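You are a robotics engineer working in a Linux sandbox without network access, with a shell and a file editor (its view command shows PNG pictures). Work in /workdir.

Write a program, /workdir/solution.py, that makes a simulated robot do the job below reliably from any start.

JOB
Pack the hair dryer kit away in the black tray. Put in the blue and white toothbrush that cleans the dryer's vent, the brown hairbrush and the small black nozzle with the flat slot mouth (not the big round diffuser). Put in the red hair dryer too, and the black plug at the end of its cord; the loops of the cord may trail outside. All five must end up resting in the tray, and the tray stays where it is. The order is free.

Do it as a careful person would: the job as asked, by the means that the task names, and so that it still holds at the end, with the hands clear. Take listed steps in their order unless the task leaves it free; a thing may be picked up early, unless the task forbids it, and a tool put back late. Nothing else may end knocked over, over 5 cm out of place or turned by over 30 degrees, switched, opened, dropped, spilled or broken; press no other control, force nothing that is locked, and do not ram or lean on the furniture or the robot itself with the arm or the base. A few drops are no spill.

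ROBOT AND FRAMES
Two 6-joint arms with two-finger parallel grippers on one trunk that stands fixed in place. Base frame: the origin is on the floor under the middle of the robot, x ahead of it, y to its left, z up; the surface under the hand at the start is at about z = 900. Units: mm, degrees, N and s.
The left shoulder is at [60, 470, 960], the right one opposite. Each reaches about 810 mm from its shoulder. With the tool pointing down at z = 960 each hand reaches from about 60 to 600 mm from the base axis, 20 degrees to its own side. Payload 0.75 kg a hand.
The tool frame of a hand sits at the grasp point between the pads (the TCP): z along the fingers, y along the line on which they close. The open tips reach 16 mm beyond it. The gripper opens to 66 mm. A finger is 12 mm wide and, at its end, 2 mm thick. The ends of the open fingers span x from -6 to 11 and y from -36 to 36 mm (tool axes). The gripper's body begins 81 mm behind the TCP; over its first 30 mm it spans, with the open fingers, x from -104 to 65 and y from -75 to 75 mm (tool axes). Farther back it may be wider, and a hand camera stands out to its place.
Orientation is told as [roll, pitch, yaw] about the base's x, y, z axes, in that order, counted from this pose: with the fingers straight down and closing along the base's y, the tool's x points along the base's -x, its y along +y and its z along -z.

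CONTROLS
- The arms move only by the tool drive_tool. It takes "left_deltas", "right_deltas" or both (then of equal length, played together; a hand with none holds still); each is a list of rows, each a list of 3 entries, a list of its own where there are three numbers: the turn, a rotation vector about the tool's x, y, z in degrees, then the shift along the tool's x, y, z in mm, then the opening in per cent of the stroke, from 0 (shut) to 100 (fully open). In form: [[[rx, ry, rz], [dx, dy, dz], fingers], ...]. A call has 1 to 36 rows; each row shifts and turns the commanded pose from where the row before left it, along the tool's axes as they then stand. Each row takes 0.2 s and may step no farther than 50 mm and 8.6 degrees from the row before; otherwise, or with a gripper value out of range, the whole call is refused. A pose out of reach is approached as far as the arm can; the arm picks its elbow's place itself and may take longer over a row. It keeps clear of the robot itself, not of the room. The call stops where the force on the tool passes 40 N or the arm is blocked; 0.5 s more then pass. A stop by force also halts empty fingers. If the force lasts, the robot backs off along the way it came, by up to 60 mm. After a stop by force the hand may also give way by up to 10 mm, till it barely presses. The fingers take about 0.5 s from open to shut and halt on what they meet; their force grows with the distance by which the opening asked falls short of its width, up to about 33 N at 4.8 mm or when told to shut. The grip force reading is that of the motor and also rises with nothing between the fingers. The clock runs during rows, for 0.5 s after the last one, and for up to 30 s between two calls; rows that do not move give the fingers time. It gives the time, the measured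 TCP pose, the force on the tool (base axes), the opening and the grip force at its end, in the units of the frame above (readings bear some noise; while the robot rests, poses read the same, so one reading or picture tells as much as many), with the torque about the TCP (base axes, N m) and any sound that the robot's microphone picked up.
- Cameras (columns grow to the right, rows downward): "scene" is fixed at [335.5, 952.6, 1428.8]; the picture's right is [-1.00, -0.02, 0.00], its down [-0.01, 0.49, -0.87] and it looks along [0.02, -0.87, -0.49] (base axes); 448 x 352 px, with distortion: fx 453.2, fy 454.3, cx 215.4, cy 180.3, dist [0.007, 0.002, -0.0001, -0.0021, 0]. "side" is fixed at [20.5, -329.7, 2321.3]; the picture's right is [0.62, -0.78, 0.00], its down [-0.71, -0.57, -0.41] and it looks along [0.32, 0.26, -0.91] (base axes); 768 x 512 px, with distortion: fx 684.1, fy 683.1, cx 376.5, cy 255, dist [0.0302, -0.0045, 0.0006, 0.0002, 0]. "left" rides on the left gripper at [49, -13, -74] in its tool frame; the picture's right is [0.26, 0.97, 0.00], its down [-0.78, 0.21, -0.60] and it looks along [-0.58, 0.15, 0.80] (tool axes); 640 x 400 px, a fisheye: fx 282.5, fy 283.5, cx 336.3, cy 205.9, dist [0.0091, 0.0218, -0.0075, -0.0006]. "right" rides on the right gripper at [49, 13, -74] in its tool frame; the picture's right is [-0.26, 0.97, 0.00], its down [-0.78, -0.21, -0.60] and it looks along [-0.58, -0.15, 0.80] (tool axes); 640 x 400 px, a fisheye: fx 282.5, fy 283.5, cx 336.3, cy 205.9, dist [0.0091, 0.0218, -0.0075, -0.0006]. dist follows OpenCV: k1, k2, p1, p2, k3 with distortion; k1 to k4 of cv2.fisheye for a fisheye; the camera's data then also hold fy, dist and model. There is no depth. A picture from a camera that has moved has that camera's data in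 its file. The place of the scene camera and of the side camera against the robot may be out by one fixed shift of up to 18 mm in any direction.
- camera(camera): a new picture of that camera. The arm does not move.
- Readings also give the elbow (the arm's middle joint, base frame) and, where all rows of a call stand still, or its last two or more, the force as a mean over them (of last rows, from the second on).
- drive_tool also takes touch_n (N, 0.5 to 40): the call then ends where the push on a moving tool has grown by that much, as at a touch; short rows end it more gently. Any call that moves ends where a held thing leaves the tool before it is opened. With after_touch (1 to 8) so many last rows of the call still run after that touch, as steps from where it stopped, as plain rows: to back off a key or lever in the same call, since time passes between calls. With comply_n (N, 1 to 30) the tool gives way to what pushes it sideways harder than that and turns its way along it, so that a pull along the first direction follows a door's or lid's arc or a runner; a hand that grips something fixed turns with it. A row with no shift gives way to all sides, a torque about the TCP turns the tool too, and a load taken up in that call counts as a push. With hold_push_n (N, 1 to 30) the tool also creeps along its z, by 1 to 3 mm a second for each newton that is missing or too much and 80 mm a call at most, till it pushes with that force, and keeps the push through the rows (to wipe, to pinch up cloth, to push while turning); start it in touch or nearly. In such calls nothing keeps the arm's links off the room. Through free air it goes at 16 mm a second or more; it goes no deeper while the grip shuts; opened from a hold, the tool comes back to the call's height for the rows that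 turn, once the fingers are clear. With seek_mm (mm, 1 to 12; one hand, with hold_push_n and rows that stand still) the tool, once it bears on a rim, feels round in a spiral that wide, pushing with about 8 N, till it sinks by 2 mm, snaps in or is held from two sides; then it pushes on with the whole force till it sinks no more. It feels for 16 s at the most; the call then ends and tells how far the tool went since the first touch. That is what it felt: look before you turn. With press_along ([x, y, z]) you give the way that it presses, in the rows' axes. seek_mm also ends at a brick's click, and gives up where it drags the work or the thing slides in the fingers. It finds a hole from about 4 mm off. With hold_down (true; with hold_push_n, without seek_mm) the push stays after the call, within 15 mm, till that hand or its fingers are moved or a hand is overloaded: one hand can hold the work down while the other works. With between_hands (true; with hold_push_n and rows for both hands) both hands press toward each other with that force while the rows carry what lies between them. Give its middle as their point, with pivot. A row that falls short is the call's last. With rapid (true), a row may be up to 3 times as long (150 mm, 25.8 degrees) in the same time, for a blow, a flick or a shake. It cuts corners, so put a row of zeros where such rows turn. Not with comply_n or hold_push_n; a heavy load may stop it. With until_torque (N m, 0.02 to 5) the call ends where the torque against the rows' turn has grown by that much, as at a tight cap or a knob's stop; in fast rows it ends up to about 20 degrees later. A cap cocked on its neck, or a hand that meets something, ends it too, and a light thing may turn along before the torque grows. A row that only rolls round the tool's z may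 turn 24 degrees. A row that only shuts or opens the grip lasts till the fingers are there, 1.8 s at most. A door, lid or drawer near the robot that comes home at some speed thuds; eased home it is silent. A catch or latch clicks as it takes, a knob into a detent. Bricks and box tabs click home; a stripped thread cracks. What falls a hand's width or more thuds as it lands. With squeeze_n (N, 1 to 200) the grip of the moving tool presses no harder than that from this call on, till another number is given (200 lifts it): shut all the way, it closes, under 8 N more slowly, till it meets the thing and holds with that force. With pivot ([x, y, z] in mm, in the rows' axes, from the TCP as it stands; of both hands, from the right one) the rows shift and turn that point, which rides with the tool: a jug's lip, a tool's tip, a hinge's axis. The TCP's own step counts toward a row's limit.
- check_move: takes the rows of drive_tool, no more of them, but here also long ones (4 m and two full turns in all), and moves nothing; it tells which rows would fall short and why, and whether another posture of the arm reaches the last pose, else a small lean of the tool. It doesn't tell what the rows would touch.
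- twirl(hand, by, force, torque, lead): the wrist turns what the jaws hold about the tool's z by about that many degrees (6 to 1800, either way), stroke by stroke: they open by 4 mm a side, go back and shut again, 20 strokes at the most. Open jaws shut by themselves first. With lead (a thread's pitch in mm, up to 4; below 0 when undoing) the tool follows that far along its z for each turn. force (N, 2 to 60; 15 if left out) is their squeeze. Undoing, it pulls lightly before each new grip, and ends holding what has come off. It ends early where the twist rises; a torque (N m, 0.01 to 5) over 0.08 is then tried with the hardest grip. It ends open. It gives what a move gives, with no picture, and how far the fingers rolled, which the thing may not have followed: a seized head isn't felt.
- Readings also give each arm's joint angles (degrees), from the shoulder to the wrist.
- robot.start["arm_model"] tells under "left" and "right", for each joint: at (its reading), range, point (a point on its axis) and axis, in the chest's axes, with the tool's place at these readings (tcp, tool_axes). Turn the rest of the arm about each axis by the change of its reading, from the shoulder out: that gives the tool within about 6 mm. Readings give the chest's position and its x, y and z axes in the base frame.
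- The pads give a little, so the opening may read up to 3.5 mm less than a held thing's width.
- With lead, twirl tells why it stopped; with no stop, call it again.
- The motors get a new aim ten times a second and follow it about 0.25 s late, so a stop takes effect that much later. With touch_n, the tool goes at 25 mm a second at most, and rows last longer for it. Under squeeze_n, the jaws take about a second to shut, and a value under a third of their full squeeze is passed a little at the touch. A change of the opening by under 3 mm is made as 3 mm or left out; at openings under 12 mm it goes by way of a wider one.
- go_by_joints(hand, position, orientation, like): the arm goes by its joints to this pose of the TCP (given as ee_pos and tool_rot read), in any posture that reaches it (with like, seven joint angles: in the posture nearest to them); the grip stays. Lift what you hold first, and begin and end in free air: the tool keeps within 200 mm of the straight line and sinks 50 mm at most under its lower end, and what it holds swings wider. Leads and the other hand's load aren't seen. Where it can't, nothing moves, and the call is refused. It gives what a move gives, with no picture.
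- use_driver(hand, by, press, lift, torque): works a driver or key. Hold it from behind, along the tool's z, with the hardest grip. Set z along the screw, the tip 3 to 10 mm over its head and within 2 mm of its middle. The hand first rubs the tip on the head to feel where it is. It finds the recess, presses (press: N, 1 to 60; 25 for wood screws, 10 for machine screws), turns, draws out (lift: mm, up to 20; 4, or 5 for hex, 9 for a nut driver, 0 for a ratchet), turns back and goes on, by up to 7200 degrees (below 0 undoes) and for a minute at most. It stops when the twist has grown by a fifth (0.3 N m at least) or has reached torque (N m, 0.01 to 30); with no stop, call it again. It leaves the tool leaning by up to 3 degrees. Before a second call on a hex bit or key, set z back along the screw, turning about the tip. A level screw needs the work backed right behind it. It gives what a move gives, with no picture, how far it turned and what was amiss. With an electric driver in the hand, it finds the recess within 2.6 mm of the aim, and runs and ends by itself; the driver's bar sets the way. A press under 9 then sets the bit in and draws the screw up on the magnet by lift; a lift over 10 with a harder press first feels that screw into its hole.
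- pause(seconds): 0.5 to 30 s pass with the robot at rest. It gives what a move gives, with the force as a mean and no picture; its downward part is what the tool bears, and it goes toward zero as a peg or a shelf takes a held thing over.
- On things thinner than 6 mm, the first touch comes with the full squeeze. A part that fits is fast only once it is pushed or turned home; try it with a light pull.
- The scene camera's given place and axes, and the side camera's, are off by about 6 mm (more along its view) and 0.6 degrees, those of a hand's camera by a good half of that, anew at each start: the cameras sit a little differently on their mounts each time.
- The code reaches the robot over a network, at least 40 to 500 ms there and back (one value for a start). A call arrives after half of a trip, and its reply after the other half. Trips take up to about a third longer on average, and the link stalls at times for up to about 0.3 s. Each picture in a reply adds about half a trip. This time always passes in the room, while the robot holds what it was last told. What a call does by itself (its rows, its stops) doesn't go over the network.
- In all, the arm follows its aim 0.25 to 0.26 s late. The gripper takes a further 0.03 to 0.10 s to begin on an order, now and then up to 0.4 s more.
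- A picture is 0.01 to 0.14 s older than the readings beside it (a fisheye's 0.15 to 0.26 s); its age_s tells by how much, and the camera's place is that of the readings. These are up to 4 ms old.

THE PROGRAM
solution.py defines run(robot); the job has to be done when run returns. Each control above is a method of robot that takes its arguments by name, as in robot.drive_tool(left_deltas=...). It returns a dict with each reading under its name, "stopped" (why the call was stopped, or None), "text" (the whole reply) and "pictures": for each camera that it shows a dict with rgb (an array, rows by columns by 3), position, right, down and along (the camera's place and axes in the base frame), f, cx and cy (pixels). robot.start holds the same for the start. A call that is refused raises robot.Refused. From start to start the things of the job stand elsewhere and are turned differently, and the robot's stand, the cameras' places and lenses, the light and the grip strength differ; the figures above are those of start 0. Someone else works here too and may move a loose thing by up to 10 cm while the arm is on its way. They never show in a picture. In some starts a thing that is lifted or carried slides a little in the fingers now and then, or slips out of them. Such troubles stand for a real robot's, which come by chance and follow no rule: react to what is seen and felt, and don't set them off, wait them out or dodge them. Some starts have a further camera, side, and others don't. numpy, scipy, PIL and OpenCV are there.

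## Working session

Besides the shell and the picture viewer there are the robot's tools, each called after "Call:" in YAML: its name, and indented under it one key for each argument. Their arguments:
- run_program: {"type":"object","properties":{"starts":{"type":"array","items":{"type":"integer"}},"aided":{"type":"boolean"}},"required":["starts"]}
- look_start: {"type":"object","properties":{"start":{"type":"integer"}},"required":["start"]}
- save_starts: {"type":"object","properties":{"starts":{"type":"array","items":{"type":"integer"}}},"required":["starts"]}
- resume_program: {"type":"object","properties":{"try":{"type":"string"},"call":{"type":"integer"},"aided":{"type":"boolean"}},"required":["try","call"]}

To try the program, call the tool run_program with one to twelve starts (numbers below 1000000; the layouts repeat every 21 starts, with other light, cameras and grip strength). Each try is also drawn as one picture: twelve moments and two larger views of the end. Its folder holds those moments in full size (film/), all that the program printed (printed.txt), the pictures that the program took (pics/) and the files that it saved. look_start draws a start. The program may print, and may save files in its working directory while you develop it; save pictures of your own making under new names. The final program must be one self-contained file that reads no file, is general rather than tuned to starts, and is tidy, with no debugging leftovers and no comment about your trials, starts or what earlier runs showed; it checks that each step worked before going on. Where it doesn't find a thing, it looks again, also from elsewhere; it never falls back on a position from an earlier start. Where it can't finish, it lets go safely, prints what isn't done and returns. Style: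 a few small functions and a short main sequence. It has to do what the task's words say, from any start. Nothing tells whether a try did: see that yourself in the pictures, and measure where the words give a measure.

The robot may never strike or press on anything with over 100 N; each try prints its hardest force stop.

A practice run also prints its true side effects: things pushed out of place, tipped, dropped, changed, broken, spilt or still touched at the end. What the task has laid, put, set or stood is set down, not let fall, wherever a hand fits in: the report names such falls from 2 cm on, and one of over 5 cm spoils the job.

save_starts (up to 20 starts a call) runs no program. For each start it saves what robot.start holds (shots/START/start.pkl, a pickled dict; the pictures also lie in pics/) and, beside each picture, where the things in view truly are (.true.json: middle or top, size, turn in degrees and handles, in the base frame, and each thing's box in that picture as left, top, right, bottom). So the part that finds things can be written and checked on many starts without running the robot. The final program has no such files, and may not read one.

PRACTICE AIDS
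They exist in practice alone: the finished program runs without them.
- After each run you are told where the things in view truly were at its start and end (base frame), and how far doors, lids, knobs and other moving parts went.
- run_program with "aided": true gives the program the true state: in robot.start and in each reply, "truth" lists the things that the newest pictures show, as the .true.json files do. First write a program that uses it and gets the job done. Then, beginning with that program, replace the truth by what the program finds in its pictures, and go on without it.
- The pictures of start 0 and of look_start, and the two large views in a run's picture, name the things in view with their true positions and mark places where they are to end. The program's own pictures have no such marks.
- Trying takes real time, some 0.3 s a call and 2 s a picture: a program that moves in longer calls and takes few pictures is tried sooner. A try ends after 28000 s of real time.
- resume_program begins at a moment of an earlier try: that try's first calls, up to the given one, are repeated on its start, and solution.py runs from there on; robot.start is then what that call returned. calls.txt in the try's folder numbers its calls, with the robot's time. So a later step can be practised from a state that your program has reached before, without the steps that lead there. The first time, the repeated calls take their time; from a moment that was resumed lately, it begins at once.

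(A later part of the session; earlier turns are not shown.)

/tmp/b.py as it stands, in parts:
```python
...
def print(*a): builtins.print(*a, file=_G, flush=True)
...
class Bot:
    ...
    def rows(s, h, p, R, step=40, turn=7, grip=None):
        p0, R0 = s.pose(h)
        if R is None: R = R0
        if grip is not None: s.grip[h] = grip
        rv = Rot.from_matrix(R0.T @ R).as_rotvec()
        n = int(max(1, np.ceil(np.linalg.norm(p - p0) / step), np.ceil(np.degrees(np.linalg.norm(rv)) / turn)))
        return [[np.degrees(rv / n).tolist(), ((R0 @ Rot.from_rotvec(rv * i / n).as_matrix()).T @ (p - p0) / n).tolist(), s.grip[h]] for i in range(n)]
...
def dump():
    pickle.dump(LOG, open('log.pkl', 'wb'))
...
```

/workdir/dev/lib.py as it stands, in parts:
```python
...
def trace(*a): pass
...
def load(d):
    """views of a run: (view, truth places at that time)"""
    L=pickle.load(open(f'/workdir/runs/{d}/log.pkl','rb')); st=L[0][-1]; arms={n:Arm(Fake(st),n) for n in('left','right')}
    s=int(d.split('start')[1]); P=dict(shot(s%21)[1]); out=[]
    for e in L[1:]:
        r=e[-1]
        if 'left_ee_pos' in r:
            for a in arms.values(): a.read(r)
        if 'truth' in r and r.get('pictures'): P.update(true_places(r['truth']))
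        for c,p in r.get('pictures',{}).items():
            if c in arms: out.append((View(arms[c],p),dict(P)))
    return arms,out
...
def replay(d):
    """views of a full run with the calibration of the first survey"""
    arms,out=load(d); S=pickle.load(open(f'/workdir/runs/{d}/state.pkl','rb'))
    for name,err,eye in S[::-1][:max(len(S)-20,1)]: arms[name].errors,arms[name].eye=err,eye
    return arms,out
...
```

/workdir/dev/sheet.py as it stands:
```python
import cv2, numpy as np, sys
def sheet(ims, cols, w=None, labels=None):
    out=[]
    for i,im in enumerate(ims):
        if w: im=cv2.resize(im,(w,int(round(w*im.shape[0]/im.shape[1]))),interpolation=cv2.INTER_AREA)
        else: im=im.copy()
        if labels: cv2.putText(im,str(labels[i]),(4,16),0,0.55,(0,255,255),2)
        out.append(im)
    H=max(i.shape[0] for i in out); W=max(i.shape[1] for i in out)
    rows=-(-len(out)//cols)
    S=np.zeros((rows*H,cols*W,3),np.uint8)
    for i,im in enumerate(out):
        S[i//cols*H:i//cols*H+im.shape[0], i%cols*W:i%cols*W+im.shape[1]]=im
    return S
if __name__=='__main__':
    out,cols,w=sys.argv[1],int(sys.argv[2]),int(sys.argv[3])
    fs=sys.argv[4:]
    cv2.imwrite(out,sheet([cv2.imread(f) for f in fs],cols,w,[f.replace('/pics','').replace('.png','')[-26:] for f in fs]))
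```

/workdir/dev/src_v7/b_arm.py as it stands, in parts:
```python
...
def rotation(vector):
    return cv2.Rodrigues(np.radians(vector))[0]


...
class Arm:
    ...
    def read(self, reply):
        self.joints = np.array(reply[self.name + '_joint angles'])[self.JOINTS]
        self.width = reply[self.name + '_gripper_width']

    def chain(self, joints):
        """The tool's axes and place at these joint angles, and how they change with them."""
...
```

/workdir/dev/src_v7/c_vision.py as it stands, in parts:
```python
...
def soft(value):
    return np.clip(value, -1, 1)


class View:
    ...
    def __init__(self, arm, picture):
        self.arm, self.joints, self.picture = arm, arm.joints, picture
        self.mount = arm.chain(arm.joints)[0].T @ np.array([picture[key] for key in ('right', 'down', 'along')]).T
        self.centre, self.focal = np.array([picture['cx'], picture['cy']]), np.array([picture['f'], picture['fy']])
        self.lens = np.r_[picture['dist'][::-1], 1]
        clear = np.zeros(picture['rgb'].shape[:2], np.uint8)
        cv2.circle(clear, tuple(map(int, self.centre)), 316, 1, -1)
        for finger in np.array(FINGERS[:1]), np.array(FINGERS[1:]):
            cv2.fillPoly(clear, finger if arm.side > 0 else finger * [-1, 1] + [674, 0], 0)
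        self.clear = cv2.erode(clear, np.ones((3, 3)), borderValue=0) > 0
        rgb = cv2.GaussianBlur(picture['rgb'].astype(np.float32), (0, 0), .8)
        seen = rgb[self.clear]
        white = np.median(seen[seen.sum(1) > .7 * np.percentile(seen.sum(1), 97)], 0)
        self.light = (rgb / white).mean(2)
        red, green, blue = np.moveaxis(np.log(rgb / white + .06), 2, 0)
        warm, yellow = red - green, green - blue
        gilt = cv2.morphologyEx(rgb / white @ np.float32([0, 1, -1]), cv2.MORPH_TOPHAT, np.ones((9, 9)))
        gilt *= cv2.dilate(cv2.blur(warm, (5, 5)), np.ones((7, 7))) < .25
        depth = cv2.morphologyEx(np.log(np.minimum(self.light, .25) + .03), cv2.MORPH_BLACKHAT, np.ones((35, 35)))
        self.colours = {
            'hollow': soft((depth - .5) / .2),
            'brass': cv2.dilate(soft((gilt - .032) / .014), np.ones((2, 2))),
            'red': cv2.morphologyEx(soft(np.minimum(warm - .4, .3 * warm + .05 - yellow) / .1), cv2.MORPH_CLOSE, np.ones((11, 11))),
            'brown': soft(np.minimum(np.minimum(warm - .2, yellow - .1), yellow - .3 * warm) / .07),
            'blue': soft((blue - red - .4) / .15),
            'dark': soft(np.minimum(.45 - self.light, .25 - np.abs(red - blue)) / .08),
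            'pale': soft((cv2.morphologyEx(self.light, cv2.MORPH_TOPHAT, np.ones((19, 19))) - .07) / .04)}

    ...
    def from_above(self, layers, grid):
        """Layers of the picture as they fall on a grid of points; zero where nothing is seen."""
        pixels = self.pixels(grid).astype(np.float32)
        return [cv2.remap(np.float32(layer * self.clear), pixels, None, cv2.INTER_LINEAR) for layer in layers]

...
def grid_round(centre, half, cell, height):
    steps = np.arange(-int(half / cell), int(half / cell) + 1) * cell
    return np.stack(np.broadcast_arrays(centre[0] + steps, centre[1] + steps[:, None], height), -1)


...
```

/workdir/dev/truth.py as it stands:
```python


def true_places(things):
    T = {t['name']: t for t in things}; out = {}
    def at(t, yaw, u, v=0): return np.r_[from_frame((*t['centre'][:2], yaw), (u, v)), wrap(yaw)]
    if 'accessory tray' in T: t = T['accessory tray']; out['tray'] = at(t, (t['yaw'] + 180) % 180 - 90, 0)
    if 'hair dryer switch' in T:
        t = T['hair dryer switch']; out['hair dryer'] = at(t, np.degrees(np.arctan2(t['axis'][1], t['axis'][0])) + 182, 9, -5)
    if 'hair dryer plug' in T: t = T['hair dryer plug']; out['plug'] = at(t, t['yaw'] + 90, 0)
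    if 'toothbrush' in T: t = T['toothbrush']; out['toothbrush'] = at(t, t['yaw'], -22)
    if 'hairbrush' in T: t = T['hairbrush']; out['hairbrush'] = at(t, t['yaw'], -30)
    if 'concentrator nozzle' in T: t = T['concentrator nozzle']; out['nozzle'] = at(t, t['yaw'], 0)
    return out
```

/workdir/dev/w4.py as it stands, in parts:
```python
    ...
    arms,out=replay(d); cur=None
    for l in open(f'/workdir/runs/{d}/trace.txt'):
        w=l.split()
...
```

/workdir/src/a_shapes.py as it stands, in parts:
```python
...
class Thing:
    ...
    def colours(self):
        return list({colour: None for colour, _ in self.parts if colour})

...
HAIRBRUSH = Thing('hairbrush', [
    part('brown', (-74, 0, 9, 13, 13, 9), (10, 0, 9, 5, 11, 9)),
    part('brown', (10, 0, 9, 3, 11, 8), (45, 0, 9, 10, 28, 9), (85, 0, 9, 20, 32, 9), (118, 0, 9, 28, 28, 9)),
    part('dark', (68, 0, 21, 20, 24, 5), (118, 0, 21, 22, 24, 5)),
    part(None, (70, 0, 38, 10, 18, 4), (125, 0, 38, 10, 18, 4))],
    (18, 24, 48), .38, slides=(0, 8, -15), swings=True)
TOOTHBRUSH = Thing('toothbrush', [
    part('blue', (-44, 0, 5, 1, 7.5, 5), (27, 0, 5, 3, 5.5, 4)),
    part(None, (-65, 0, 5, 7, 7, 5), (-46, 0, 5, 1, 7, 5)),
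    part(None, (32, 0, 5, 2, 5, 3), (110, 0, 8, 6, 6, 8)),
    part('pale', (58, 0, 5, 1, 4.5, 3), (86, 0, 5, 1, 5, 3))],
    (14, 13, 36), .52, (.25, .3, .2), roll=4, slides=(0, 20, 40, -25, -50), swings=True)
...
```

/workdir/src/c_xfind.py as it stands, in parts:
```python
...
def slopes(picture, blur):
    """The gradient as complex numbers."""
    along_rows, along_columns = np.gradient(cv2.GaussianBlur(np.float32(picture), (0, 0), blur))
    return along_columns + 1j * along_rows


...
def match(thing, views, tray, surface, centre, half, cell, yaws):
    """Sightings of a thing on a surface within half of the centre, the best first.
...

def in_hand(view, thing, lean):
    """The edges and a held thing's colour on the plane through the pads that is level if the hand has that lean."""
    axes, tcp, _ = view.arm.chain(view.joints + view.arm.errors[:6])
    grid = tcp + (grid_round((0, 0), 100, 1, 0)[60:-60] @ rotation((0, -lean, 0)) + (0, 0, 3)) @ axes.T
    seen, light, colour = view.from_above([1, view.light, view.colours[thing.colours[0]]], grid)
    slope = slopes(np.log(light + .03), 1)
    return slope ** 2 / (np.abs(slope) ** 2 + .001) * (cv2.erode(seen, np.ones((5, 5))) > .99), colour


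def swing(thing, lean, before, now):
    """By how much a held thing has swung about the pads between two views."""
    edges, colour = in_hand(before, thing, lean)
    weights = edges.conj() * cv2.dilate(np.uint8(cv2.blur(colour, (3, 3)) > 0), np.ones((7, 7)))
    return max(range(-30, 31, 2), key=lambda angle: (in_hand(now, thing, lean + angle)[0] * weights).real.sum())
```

View /workdir/v/a.png

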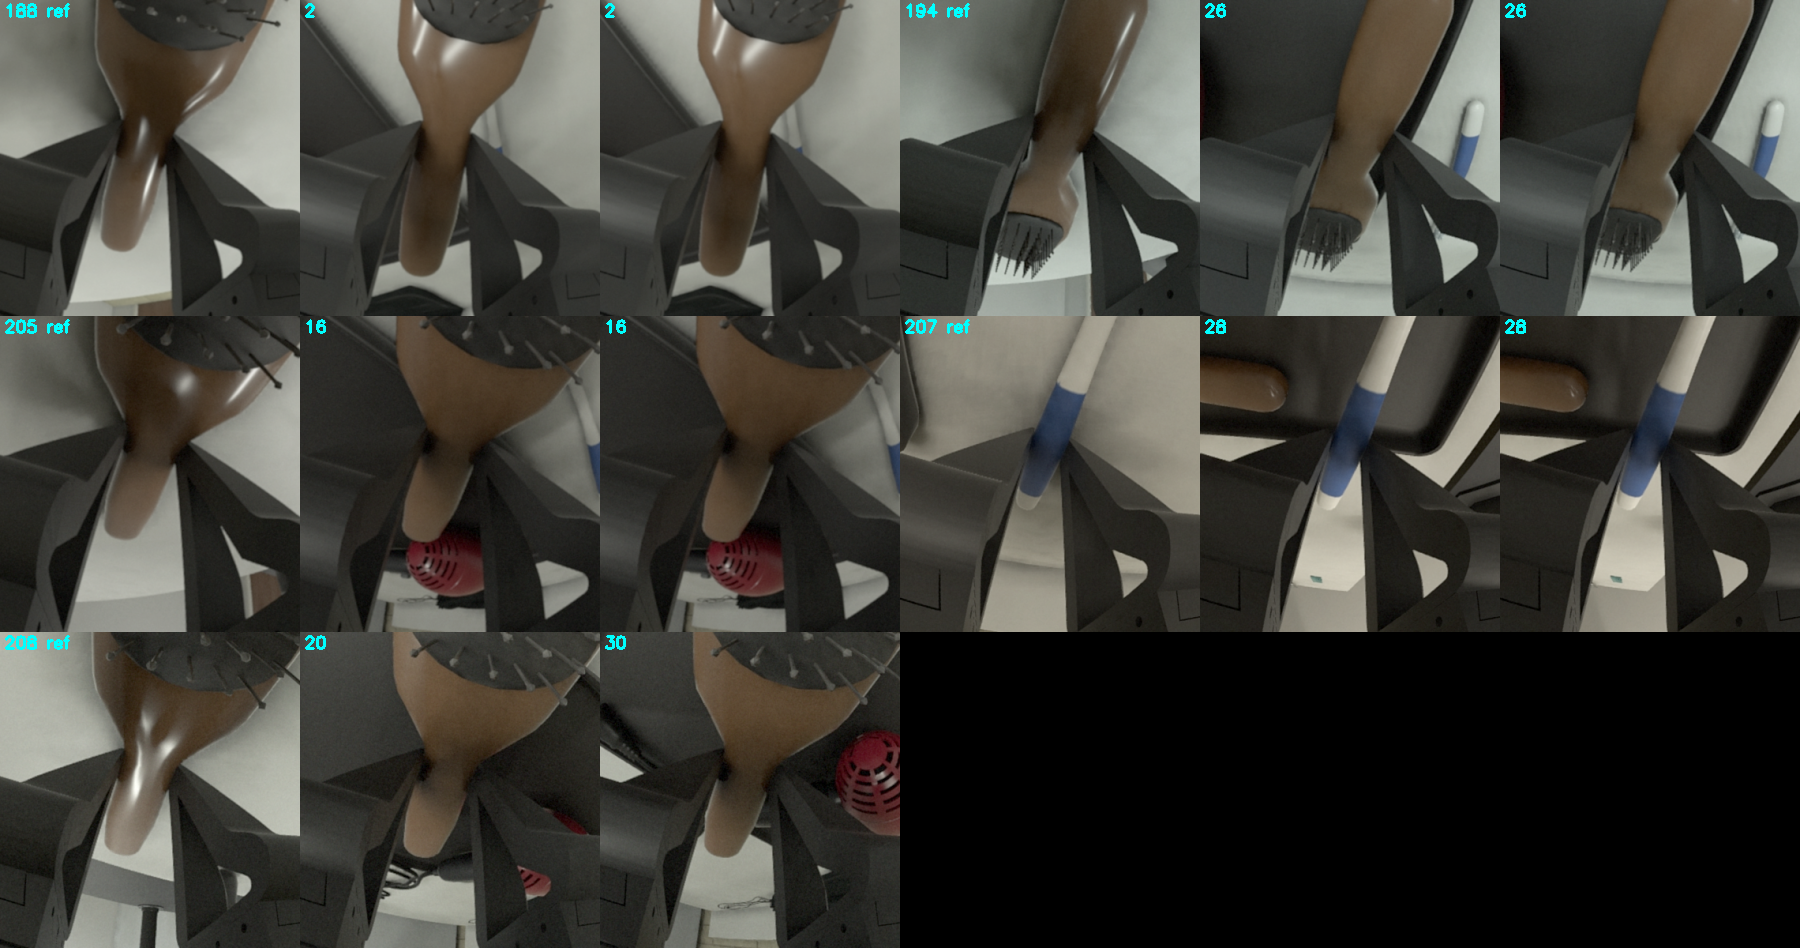

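```bash
cd /workdir/dev; cat > w5.py <<'EOF'
from lib import *
from multiprocessing import Pool
D=pickle.load(open('/tmp/swing.pkl','rb'))
def pix(v,pts):
    rays=(pts-v['eye'])@v['axes']; across=np.linalg.norm(rays[...,:2],axis=-1,keepdims=True)+1e-9; angle=np.arctan2(across,rays[...,2:])
    return np.float32(v['centre']+v['focal']*rays[...,:2]/across*angle*np.polyval(v['lens'],angle**2))
def chroma(v):
    rgb=cv2.GaussianBlur(v['rgb'].astype(np.float32),(0,0),.8); seen=rgb[v['clear']]
    white=np.median(seen[seen.sum(1)>.7*np.percentile(seen.sum(1),97)],0)
    r,g,b=np.moveaxis(np.log(rgb/white+.06),2,0); return r,g,b
G=grid_round((0,0),100,1,0)[60:-60]; A=np.arange(-24,25,2)
def ncc(a,b,m):
    a,b=a[m],b[m]; a=a-a.mean(); b=b-b.mean(); return (a*b).sum()/np.sqrt((a*a).sum()*(b*b).sum()+1e-9)
def one(i):
    c=D[i]; P=[pix(c['ref'],G@rotation((0,-(c['lean']+a),0))+(0,0,3)) for a in A]; P0=P[len(A)//2]
    rm=lambda im,p: cv2.remap(np.float32(im),p,None,cv2.INTER_LINEAR)
    def layers(v):
        r,g,b=chroma(v); s=1 if c['thing']=='hairbrush' else -1
        return dict(col=v['col']*v['clear'], ch=np.clip(s*(r-b),0,.4)*v['clear'], ch2=np.clip(s*(r-b)-.08,0,.2)*v['clear'], light=np.log(np.float32(v['light'])+.03))
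    R={k:rm(x,P0) for k,x in layers(c['ref']).items()}; area=np.uint8(cv2.blur(R['col'],(3,3))>.1); m7=cv2.dilate(area,np.ones((7,7)))>0; m15=cv2.dilate(area,np.ones((15,15)))>0
    sure=cv2.erode(rm(c['ref']['clear'],P0),np.ones((5,5)))>.99
    def e(x): s=slopes(x,1); return s**2/(np.abs(s)**2+.001)
    out=[]
    for v in c['views']:
        Ls=layers(v); res={}
        for p in P:
            N={k:rm(x,p) for k,x in Ls.items()}
            def add(k,x): res.setdefault(k,[]).append(x)
            a,b=e(R['light'])*m7*sure,e(N['light'])*m7*sure
            add('edge',(a.conj()*b).real.sum()/(np.abs(a)**2).sum())
            add('edgeN',(a.conj()*b).real.sum()/np.sqrt((np.abs(a)**2).sum()*(np.abs(b)**2).sum()))
            for k in 'col','ch','ch2':
                add(k+'ncc',ncc(R[k],N[k],m15))
                a,b=slopes(R[k],1.5)*m15,slopes(N[k],1.5)*m15
                add(k+'grad',(a.conj()*b).real.sum()/np.sqrt((np.abs(a)**2).sum()*(np.abs(b)**2).sum()+1e-9))
        out.append({k:np.array(x) for k,x in res.items()})
    return out
if __name__=='__main__':
    R=Pool(2).map(one,range(len(D)),1)
    pickle.dump(([{k:c[k] for k in('run','thing','lean','grasp','true','est')} for c in D],R),open('/tmp/sw2.pkl','wb'))
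EOF
cat > w6.py <<'EOF'
import pickle,numpy as np,sys
D,R=pickle.load(open('/tmp/sw2.pkl','rb')); A=np.arange(-24,25,2)
keys=[(k,) for k in R[0][0]]+[('edgeN','chgrad'),('edgeN','ch2grad'),('edgeN','chncc'),('edgeN','ch2ncc'),('edgeN','colncc')]
for key in keys:
    neg=[];pos=[];rows=[]
    for c,r in zip(D,R):
        est=np.array([A[np.argmax(sum(x[k] for k in key))] for x in r]); t=np.array(c['true'])
        droop=(t[:,0]>=13)&(t[:,1]<-6) if c['thing']=='hairbrush' else t[:,1]<-14
        neg+=list(np.abs(est[~droop&((t[:,0]<5)|(c['thing']!='hairbrush'))])); pos+=list(np.abs(est[droop])); rows.append((c,est,droop))
    neg,pos=np.array(neg),np.array(pos)
    print(key,'neg',len(neg),'>4:',(neg>4).sum(),'>8:',(neg>8).sum(),'max',neg.max(),'| pos',len(pos),'<12:',(pos<12).sum(),np.percentile(pos,[0,10,50,100]))
    if '+'.join(key) in sys.argv:
        for c,est,dr in rows: print('   ',c['run'][9:],c['thing'][:5],c['grasp'][0],c['grasp'][2],c['lean'],' '.join(f"{e}{'*'*int(d)}" for e,d in zip(est,dr)))
EOF
export OMP_NUM_THREADS=1; time python w5.py; python w6.py
```

```text
('edge',) neg 468 >4: 26 >8: 14 max 24 | pos 71 <12: 33 [ 0.  2. 16. 24.]
('edgeN',) neg 468 >4: 21 >8: 9 max 24 | pos 71 <12: 28 [ 0.  2. 14. 24.]
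('colncc',) neg 468 >4: 5 >8: 4 max 24 | pos 71 <12: 32 [ 0.  0. 16. 24.]
('colgrad',) neg 468 >4: 8 >8: 4 max 24 | pos 71 <12: 42 [ 0.  4.  6. 24.]
('chncc',) neg 468 >4: 5 >8: 4 max 24 | pos 71 <12: 37 [ 0.  2.  4. 20.]
('chgrad',) neg 468 >4: 5 >8: 4 max 22 | pos 71 <12: 37 [ 4.  4.  8. 20.]
('ch2ncc',) neg 468 >4: 5 >8: 4 max 24 | pos 71 <12: 35 [ 0.  2. 14. 20.]
('ch2grad',) neg 468 >4: 5 >8: 4 max 24 | pos 71 <12: 17 [ 4.  8. 16. 20.]
('edgeN', 'chgrad') neg 468 >4: 5 >8: 4 max 24 | pos 71 <12: 32 [ 4.  4. 16. 24.]
('edgeN', 'ch2grad') neg 468 >4: 5 >8: 4 max 24 | pos 71 <12: 7 [ 2. 16. 16. 24.]
('edgeN', 'chncc') neg 468 >4: 5 >8: 4 max 24 | pos 71 <12: 36 [ 0.  2. 10. 24.]
('edgeN', 'ch2ncc') neg 468 >4: 5 >8: 4 max 24 | pos 71 <12: 33 [ 0.  2. 14. 24.]
('edgeN', 'colncc') neg 468 >4: 9 >8: 4 max 24 | pos 71 <12: 35 [ 0.  0. 16. 24.]
real	0m19.012s
user	0m33.001s
sys	0m2.132s
```

```bash
cd /workdir/dev; python w6.py ch2grad edgeN+ch2grad | grep -A33 "^('ch2grad',)\|^('edgeN', 'ch2grad')" | grep "\*\|^(\| 2[024]\| -2[024]" | cut -c1-260
```

```text
('ch2grad',) neg 468 >4: 5 >8: 4 max 24 | pos 71 <12: 17 [ 4.  8. 16. 20.]
    169 hairb 0. 0. 5.0 0 0 6 16* 16* 16* 16* 16* 16* 16* 16* 16* 16*
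    174 hairb 8. 0. 15.0 0 0 0 0 0 0 0 0 16* 16* 16* 16* 16* 10* 10* 8* 8* 8* 10* 8* 10* 10* 10* 10* 10*
    188 hairb 0. 180. 0.0 0 0 0 -14* -14* -16* -16* -16* -16* -16* -16* -16* -16* -16* -16* -16* -16* -16* -16* -16* -16* -16* -16* -16* -16* -16* -16* -16* 6* 6* 6* 4* 4* -16* -16* -16* -16* -16* -16* -16* -16* -18* -18* -18* -18*
    196 tooth 20. 180. -5.0 0 0 0 0 0 0 0 0 0 0 0 0 0 0 0
    202 hairb 0. 0. 15.0 0 0 0 0 0 0 0 0 6 6 6 6 6 6
    202 tooth 0. 180. 10.0 0 0 0 0 0 0 0 0 0 0 0 0 0 0 0 0 0 0 0 0 0 0 0 0 0
    203 hairb 0. 0. 0.0 0 0 0 0 0 0 0 0 0 0 0 0 4 4 4 4 4 4
    203 tooth -25. 0. 0.0 0 0 0 0 0 0
    205 hairb 8. 180. 15.0 0 0 0 0 0 0 0 0 0 0 0 0 0 0 0 0 0 0 0 0 0 0 -2 -2 -2 -2 -2 -2 -2 -2 -6 -6
    205 tooth -25. 180. 5.0 0 0 0 0 0 -2 -2 -2 -2 -2 -2 -2 -2 -2 -2 -2 -2 -2 -2 -2 -2 -2 -2
    206 hairb 0. 0. 0.0 0 0 0 0 0 0 0 0 2 2 2 2 2 2 2 2 2 2 2 2 2 2
    206 tooth 0. 180. 30.0 0 0 0 0 0 0 0
    207 hairb 0. 0. -5.0 0
    207 hairb 0. 0. 10.0 0 0 0 0 0 0 0 0 0 0 0 0 0 0 0 2 2 2 2 2 6
    207 tooth 0. 180. 20.0 0 0 0 0 0 0 0 0 0 0 0 0 0 0 0 0 0 0 0 0 0 0
    208 hairb 0. 180. 15.0 0 0 0 0 0 0 0 0 0 0 0 0 0 0 0 0 0 0 0 0 0 0
    208 tooth 40. 180. 15.0 24 20* 20 20* 20 20
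('edgeN', 'ch2grad') neg 468 >4: 5 >8: 4 max 24 | pos 71 <12: 7 [ 2. 16. 16. 24.]
    169 hairb 0. 0. 5.0 0 0 6 16* 16* 16* 16* 16* 16* 16* 16* 16* 16*
    174 hairb 8. 0. 15.0 0 0 0 0 0 0 0 0 16* 16* 16* 16* 18* 18* 18* 18* 18* 18* 18* 18* 18* 18* 18* 18* 18*
    188 hairb 0. 180. 0.0 0 0 0 4* 4* 2* -16* -16* -16* -16* -16* -16* -16* -16* -16* -16* -16* -16* -16* -16* -16* -16* -16* -16* -16* -16* -16* -16* 6* 6* 6* -18* 4* -16* -16* -16* -16* -16* -16* -16* -16* -16* -18* -18* -18*
    196 tooth 20. 180. -5.0 0 0 0 0 0 0 0 0 0 0 0 0 0 0 0
    202 hairb 0. 0. 15.0 0 0 0 0 0 0 0 0 6 6 6 6 6 6
    202 tooth 0. 180. 10.0 0 0 0 0 0 0 0 0 0 0 0 0 0 0 0 0 0 0 0 0 0 0 0 0 0
    203 hairb 0. 0. 0.0 0 0 0 0 0 0 0 0 0 0 0 0 4 4 4 4 4 4
    203 tooth -25. 0. 0.0 0 0 0 0 0 0
    205 hairb 8. 180. 15.0 0 0 0 0 0 0 0 0 0 0 0 0 0 0 0 0 0 0 0 0 0 0 -2 -2 0 0 -2 -2 0 0 -4 -4
    205 tooth -25. 180. 5.0 0 0 -2 0 0 0 0 0 0 0 0 0 0 0 0 -2 -2 -2 -2 -2 -2 -4 -2
    206 hairb 0. 0. 0.0 0 0 0 0 0 0 2 2 2 2 2 2 2 2 2 2 2 2 2 2 2 2
    206 tooth 0. 180. 30.0 0 0 0 0 0 0 0
    207 hairb 0. 0. -5.0 0
    207 hairb 0. 0. 10.0 0 0 0 0 0 0 0 0 0 0 0 0 0 0 2 2 2 2 2 2 6
    207 tooth 0. 180. 20.0 0 0 0 0 0 0 0 0 0 0 0 0 0 0 0 0 0 0 0 0 0 0
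    208 hairb 0. 180. 15.0 0 0 0 0 0 0 0 0 0 0 0 0 0 0 0 0 0 0 0 0 0 0
    208 tooth 40. 180. 15.0 24 24* 20 20* 20 20
```

```bash
cd /workdir; python - <<'EOF'
def sub(f,a,b):
    s=open(f).read(); assert s.count(a)==1,(f,a,s.count(a)); open(f,'w').write(s.replace(a,b))
f='src/c_xfind.py'
s=open(f).read(); s=s[:s.index('def in_hand(')]+'''def swing(thing, lean, before, now):
    """By how much a held thing has swung about the pads between two views: the angle at which its outline fits again."""
    def shown(view, colour, angle):
        axes, tcp, _ = view.arm.chain(view.joints + view.arm.errors[:6])
        plane = grid_round((0, 0), 100, 1, 0)[60:-60] @ rotation((0, -lean - angle, 0)) + (0, 0, 3)
        return view.from_above([view.colours[colour] + 1], tcp + plane @ axes.T)[0]

    def outline(view, angle):
        slope = slopes(shown(view, 'tinted', angle), 1.5)[near]
        return slope / (np.linalg.norm(slope) + 1e-6)

    near = cv2.dilate(np.uint8(cv2.blur(shown(before, thing.colours[0], 0), (3, 3)) > 1.1), np.ones((15, 15))) > 0
    taken = outline(before, 0)
    return max(sorted(range(-24, 25, 2), key=abs), key=lambda angle: np.vdot(taken, outline(now, angle)).real)
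'''
open(f,'w').write(s)
sub('src/c_vision.py',"""            'dark': soft(""","""            'tinted': soft((np.abs(red - blue) - .18) / .1),
            'dark': soft(""")
EOF
cd dev; cat > w7.py <<'EOF'
from lib import *
from multiprocessing import Pool
import re
def one(d):
    arms,out=replay(d); rows=[]
    for l in open(f'/workdir/runs/{d}/trace.txt'):
        w=l.split()
        if w[0]=='PLAN': ref=None
        if w[0]=='swing':
            k=int(w[6]); th=HAIRBRUSH if w[1]=='hairbrush' else TOOTHBRUSH
            if ref is None: ref=out[k-1][0]; rows.append(f'{d[9:]} {w[1][:5]}')
            t=time.time(); rows[-1]+=f' {swing(th,float(w[4]),ref,out[k][0])}'+'*'*(int(w[8])>=13 and float(w[10])-float(w[12])<-6); dt=time.time()-t
    return rows+['%.2f'%dt]*0
for r in Pool(2).map(one,sorted(x.split('/')[-1] for x in glob.glob('/workdir/runs/'+sys.argv[1])),1): print('\n'.join(r))
EOF
OMP_NUM_THREADS=1 python w7.py '02[12]_*'; rm /tmp/swing.pkl
```

```text
169 hairb 0 0 6 16* 16* 16* 16* 16* 16* 16* 16* 16* 16*
169 tooth 0 0 0 0 0 0 2 8
174 hairb 0 0 0 0 0 0 0 2 16* 16* 18* 18* 18* 10* 10* 8* 8* 6* 4* 8* 10* 10* 10* 10* 10*
174 tooth 0 0 0 0 0 0 0 0 0 2 2 2 2 2 2 2
188 hairb 0 0 0 -14* 4* -16* -16* -16* -16* -16* -16* -16* -16* -16* -16* -16* -16* -16* -16* -16* -16* -16* -16* -16* -16* -16* -16* -16* -16* 6* 4* -18* -18* -18* -16* -16* -16* -16* -16* -16* -18* -18* -18* -18* -18*
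188 tooth 0 -2 -2 -2 0 0 -2 -2 -2 -2 -2 -2 -2 -2 -2 -2 -2 -2 -2
191 tooth 0 0 0 0
191 hairb 0 0 0 0 0 0 0 0 0 0 0 0 0 0 0 -2 0 0 0 0 0 0 0 0 0 0 0 -2 -2 -2 0 0
194 hairb 0 0 0 0 0 0 0 2 2 2 2 2 2 2 2 2 2 2 2 2 2 2 2 2
194 tooth 0 0 0 0 0 0 0 0 2 2 2 0 2 0 0 0 0 0 0
196 hairb 0 0 0 0 0 0 0 0 0 -2 -2 -2 -2 -2 -2 -4 -4 -4 -4 -4 -2 -2 -2 -2 -2 -2 -6 -6 -6 -6 -6
196 tooth 0 0
196 tooth -2 -2 0
196 tooth 0 0 0 0* 0* 0* 0 0* 0* 0 0* 0 0 0 0
198 hairb 0 0 0 0 0 0 0 0 0 0 2 2 2 2 2 2 2 2
198 tooth 0 0 0 0 0
199 hairb 0 0 0 0 0 -2 -2 -2 -2 -2 -2 -2 -2 -2 -2 -2 -2 -2 -2 -2 0 -2 -2
199 tooth 0 0 0 0 0 0
202 hairb 0 0 0 0 0 0 0 0 6 6 6 6 6 6
202 tooth 0 0 0 0 0 0 0 0 0 0 0 -2 0 -2 -2 -2 -2 -2 -2 0 0 0 0 0 0
203 hairb 0 0 0 0 0 0 0 0 0 0 0 0 4 4 4 4 4 4
203 tooth 0 0 0 0 0 0
205 hairb 0 0 0 0 0 0 0 0 0 0 0 0 0 0 0 0 0 0 0 0 0 0 0 0 -2 -2 -2 -2 -2 -2 -6 -6
205 tooth 0 0 0 -2 0 -2 0 -2 -2 -2 -2 -2 -2 -2 0 -2 -2 -2 -2 -2 -2 -2 -2
206 hairb 0 0 0 0 0 0 0 2 2 2 2 2 2 2 2 2 2 2 2 2 2 2
206 tooth 0 0 0 0 0 0 0
207 hairb 0
207 hairb 0 0 0 0 0 0 0 0 0 0 0 0 0 0 0 0 2 2 2 2 6
207 tooth 0 0 0 0 0 0 0 0 0 0 0 0 0 0 0 0 0 0 0 -2 0 0
208 hairb 0 0 0 0 0 0 0 0 0 0 0 0 0 0 0 0 0 0 0 0 0 0
208 tooth 24* 20* 20* 20* 20* 20*
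210 hairb 0 0 0 0 0 0 0 0 0 0
210 tooth 0 0 0 0 0 0 0 2 2 0 0 0 0 2 6 6 4 2 2 2 0
```

```bash
cd /workdir; for f in runs/01[2-6]*/trace.txt runs/02*/trace.txt; do awk -v f=$f '/^PLAN/{t=$2; n[t]++} /^TROUBLE/{m=$0; sub(/row [0-9]+/,"row",m); print t": "substr(m,9,90)} END{for(k in n) for(i=0;i<n[k];i++) print "plans "k}' $f; done | sort | uniq -c | sort -rn | head -30; for f in runs/016*/trace.txt runs/02*/trace.txt; do awk '/^PLAN/{printf "%s", substr($2,1,1) ($2=="hair"?"D":"")} END{print ""}' $f; done | sed 's/hD/D/g' | sort | uniq -c | sort -rn
```

```text
    118 plans hair
     89 plans plug
     87 plans hairbrush
     84 plans toothbrush
     68 plans nozzle
     24 : no way to bring the hair dryer into the tray
     17 hair: the hair dryer is not where it was
     16 hairbrush: the hairbrush is not where it was
     13 plug: the plug is not where it was
     10 plug: the plug is not in the fingers
      7 toothbrush: the toothbrush is not where it was
      6 toothbrush: the toothbrush is not in the fingers
      6 toothbrush: the left arm stopped: stopped in row (left hand): the held thing left the tool; the comman
      6 nozzle: the nozzle is not where it was
      5 hairbrush: the left arm stopped: stopped in row (left hand): the held thing left the tool; the comman
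      2 plug: the fingers met something over the plug
      1 hairbrush: the fingers met something over the hairbrush
      1 hair: the right arm stopped: stopped in row (right hand): the force on the tool passed its limit
      1 hair: the left arm stopped: stopped in row (left hand): the force on the tool passed its limit a
      7 pDhtn
      7 pDDhtn
      3 pDhttn
      3 pDhhtn
      3 pDDhhtn
      2 pDDhntt
      1 ppDhhtn
      1 pDtnh
      1 pDphhttttDn
      1 pDhtttn
      1 pDhtnn
      1 pDhtnh
      1 pDhtDn
      1 pDhhhttn
      1 pDhhDtn
      1 pDhDttn
      1 pDhDtn
      1 pDDhttnhh
      1 pDDhttn
      1 pDDhtnn
```

```bash
cd /workdir; grep -H -B4 "TROUBLE the nozzle is not where\|TROUBLE the plug is not where\|TROUBLE the hair dryer is not where" runs/01[4-6]*/trace.txt runs/02*/trace.txt | grep "note\|PLAN" | sed 's/runs.//; s/.trace.txt//' | cut -c1-175 | sed 's/  */ /g' | tail -n 50; grep -l "nozzle is not where" runs/*/trace.txt
```

```text
014_start88- note plug [430. -9. 178.] TRUE [429. -9. 179.] | 0.51 [430. -12. 172.] 0.50 [430. -9. 178.] 0.22 [475. -84. 112.]
014_start88-PLAN nozzle left 1.3 grasp [ 0. 19. 180. 0. 0.] goal [476.2 142.8 151. ] [-90. 70. 151.]
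014_start88- note nozzle [462. 126. -68.] TRUE [510. 316. -6.] | 0.48 [462. 126. -68.] 0.35 [450. 166. -72.] 0.14 [460. 226. 0.]
015_start127- note plug [ 350. -3. -178.] TRUE [ 343. -6. -175.] | 0.68 [ 350. -3. -178.] 0.66 [ 349. -3. -178.] 0.24 [419. -73. 92.]
015_start127-PLAN nozzle left 2.2 grasp [ 0. 19. -25. 0. 0.] goal [344. 63. 241.1] [-130. -20. 241.1]
015_start127- note nozzle [452. 261. -26.] TRUE [455. 255. 155.] | 0.92 [452. 261. -26.] 0.91 [452. 262. -28.] 0.22 [443. 151. 0.]
015_start131- note nozzle [404. 264. 4.] TRUE [ 393. 263. -174.] | 0.84 [404. 264. 4.] 0.83 [404. 264. 4.] 0.83 [404. 264. 4.]
015_start131- note nozzle 0 TRUE [ 479. 302. -174.] | 0.25 [364. 256. 90.] 0.19 [494. 205. -30.] 0.07 [506. 200. -16.]
016_start151- note nozzle [416. 275. 0.] TRUE [419. 275. 0.] | 0.84 [416. 275. 0.] 0.84 [416. 275. 0.] 0.84 [416. 275. 0.]
016_start151- note nozzle [490. 288. -2.] TRUE [495. 288. -1.] | 0.96 [490. 288. -2.] 0.64 [506. 288. -2.] 0.21 [448. 115. -74.]
016_start158- note plug [ 311. 41. -168.] TRUE [ 305. 44. -166.] | 0.50 [ 311. 41. -168.] 0.50 [ 311. 41. -168.] 0.21 [395. -75. -40.]
016_start158-PLAN nozzle left 22.0 grasp [ 0. 19. 0. 0. 0.] goal [329.6 110.7 31. ] [-120. -20. 31.]
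016_start158- note nozzle 0 TRUE [528. 343. -66.] | 0.39 [532. 340. -40.] 0.34 [533. 340. -30.] 0.18 [ 442. 208. -170.]
016_start166- note plug [299. -65. -2.] TRUE [357. -65. 176.] | 0.91 [299. -65. -2.] 0.79 [357. -67. 178.] 0.78 [357. -67. 177.]
016_start166-PLAN plug right 113.0 grasp [ 0. 14. 0. 0. 0.] goal [347.7 -43.2 149.5] [-120. -70. 149.5]
016_start166- note plug [357. -70. 174.] TRUE [357. -65. 176.] | 0.51 [357. -70. 174.] 0.39 [299. -64. -6.] 0.38 [299. -65. -4.]
016_start167- note toothbrush [420. -33. -46.] TRUE [421. -40. -45.] | 0.81 [420. -33. -46.] 0.81 [419. -34. -46.] 0.65 [409. -23. 136.]
016_start167-PLAN hair dryer left 124.8 grasp [ 0. 30. 180. 40. 16.] goal [460.9 90.8 162.7] [ 30. -20. 162.7]
016_start167- note hair dryer [625. 12. 140.] TRUE [616. 7. 138.] | 0.42 [625. 12. 140.] 0.39 [518. 83. -20.] 0.28 [582. 84. -68.]
runs/011_start6/trace.txt
runs/013_start67/trace.txt
runs/014_start88/trace.txt
runs/015_start127/trace.txt
runs/015_start131/trace.txt
runs/016_start151/trace.txt
runs/016_start158/trace.txt
```

```bash
cd /workdir; cp -r src dev/src_v8; python - <<'EOF'
import re,glob
for f in sorted(glob.glob('src/*.py')):
    L=[l for l in open(f) if not re.match(r'\s*(trace|probe)\(',l) and l.strip()!='sightings = list(sightings)']
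    open(f,'w').write(''.join(L))
EOF
grep -n "trace\|truth\|probe" src/*.py; awk 'length>120{print FILENAME":"FNR": "$0}' src/*.py
```

```text
src/a_shapes.py:85: CORD = replace(PLUG, parts=[part(None, (-30, 0, 6, 4, 4, 4), (-85, 0, 6, 4, 4, 4))])   # its stiff stretch behind the plug
src/a_shapes.py:86: KIT = [PLUG, DRYER, HAIRBRUSH, TOOTHBRUSH, NOZZLE]   # the plug goes first: the dryer's cord would push it against the rim
src/a_shapes.py:97:     xy = place[..., 0] + 1j * place[..., 1] + np.exp(1j * np.radians(place[..., 2])) * (points[..., 0] + 1j * points[..., 1])
src/c_vision.py:8: TIPS = [[(-90, 127), (-40, 5), (-2, 40)], [(90, 171), (34, 22), (-18, 36)]]   # corner, from the middle column, and edges
src/c_vision.py:41:             'red': cv2.morphologyEx(soft(np.minimum(warm - .4, .3 * warm + .05 - yellow) / .1), cv2.MORPH_CLOSE, np.ones((11, 11))),
src/c_vision.py:80:         border = (cv2.dilate(np.uint8(dark), np.ones((3, 3))) > dark) & (self.light > .45) & (cv2.erode(np.uint8(self.clear), np.ones((7, 7))) > 0)
src/c_vision.py:123:         score = cv2.filter2D(dark, -1, np.select([gap > 50, gap > 0, gap > -20, gap > -50], [.3, 1, 0, -1]), borderType=cv2.BORDER_CONSTANT)
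src/c_vision.py:151:         near = [rays[0][(np.abs(at) < gate) & (at - beyond > .8)] for rays, (at, beyond) in zip(borders, misses(shift, borders))]
src/c_vision.py:152:         shift = least_squares(lambda s: np.r_[np.arctan(np.concatenate(misses(s, near)) * 3 / gate), s * 2], shift, max_nfev=8).x
src/c_xfind.py:40:         weight * (area / (area.sum() + 1) - ring / (ring.sum() + 1)) for weight, area, ring in zip(thing.weights[1:], areas, rings)])
src/c_xfind.py:77:     """Sightings of a thing just where it is expected, and within half of there: in the tray and outside, either way round."""
src/c_xfind.py:103:     """By how much a held thing has swung about the pads between two views: the angle at which its outline fits again."""
src/d_plan.py:37:         cells = np.clip(np.round((points[..., :2] - self.CORNER) / self.CELL), 0, np.array(self.CELLS[::-1]) - 1).astype(int)
src/d_plan.py:43:             self.widened[margin] = cv2.dilate(self.heights, cv2.getStructuringElement(cv2.MORPH_ELLIPSE, (margin + 1,) * 2))
src/d_plan.py:53:     corners = [(x, opening / 2 + y, z) for xs, y, z in (((-6, 11), 3, 16), ((-9, 12), 9, 2), ((-12, 14), 16, -15), ((-16, 16), 26, -40))
src/d_plan.py:70:     grasps = np.array(list(product(thing.slides, [0], thing.turns, range(-25, 41, 5), range(-thing.roll, thing.roll + 1, 4))), float)
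src/d_plan.py:74:     return grasps, np.abs(slide) / 12 + np.abs(wrap(2 * turn)) / 25 + (lean / np.where(lean > 0, 14, 10)) ** 2 + 8 * (roll / thing.roll) ** 2
src/d_plan.py:111:     noise = RANDOM.uniform(0, 8 * max(scene.tries[thing] - 1, 0), len(cost))   # what has failed twice is tried another way
src/d_plan.py:113:         total = cost + hand_cost(arm, scene.grasp_pose(thing, grasps), thing.grip[2], relief, rest_height(scene.tray, place))
src/d_plan.py:173:     """A low way to carry a thing, straight or by a point to the side: its cost, and its corners at the height needed."""
src/d_plan.py:202:         plans.append(Plan(total.min() + own.place_cost[k] + extra[k], thing, arm, grasps[total.argmin()], own.places[k], 0))
src/d_plan.py:217:     """For a thing with no room for a finger at one side: where to set the shut fingertips down there, to push it clear."""
src/d_plan.py:220:     side = min(-1, 1, key=lambda side: relief.room(from_frame(place, outline + (0, 20 * side)), surface).clip(0, 30).sum())
src/d_plan.py:221:     ways = np.array(list(product(thing.slides, range(2 * side, 46 * side, 2 * side), (0, 180), (0, 15, 30), range(-24, 25, 12))))
src/d_plan.py:234:     """The plan to push a hemmed-in thing clear, else for the first thing that can be carried low or the one carried best."""
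src/f_job.py:7: ROUND_TRAY = [(-170, 20, 1110, -10, 20, 0), (-70, 50, 1090, -75, 12, 0), (-80, 80, 1080, -130, 0, 10), (-40, 130, 1090, -30, 25, 0),
src/f_job.py:46:         """Takes the best sighting for the thing's place, if in doubt the nearest; with no good one, the thing is lost."""
src/f_job.py:64:         tray, agreeing = max((fit_tray(views, guess, ERRORS / 1e3, gates) for guess, gates in guesses), key=lambda fit: fit[1])
src/f_job.py:89:             for place in [scene.last[thing]] + [place for _, place in sightings if not mistaken(thing, place, scene.others(thing))][:1]:
src/f_job.py:159:             elif plan := next_move(scene, [thing for thing in scene.unpacked() if thing in scene.where and scene.tries[thing] < 7]):
src/f_job.py:169:     print(f'Not done: not seen in the tray: {", ".join(missing)}.' if missing else 'Done: all five things lie in the tray.')
```

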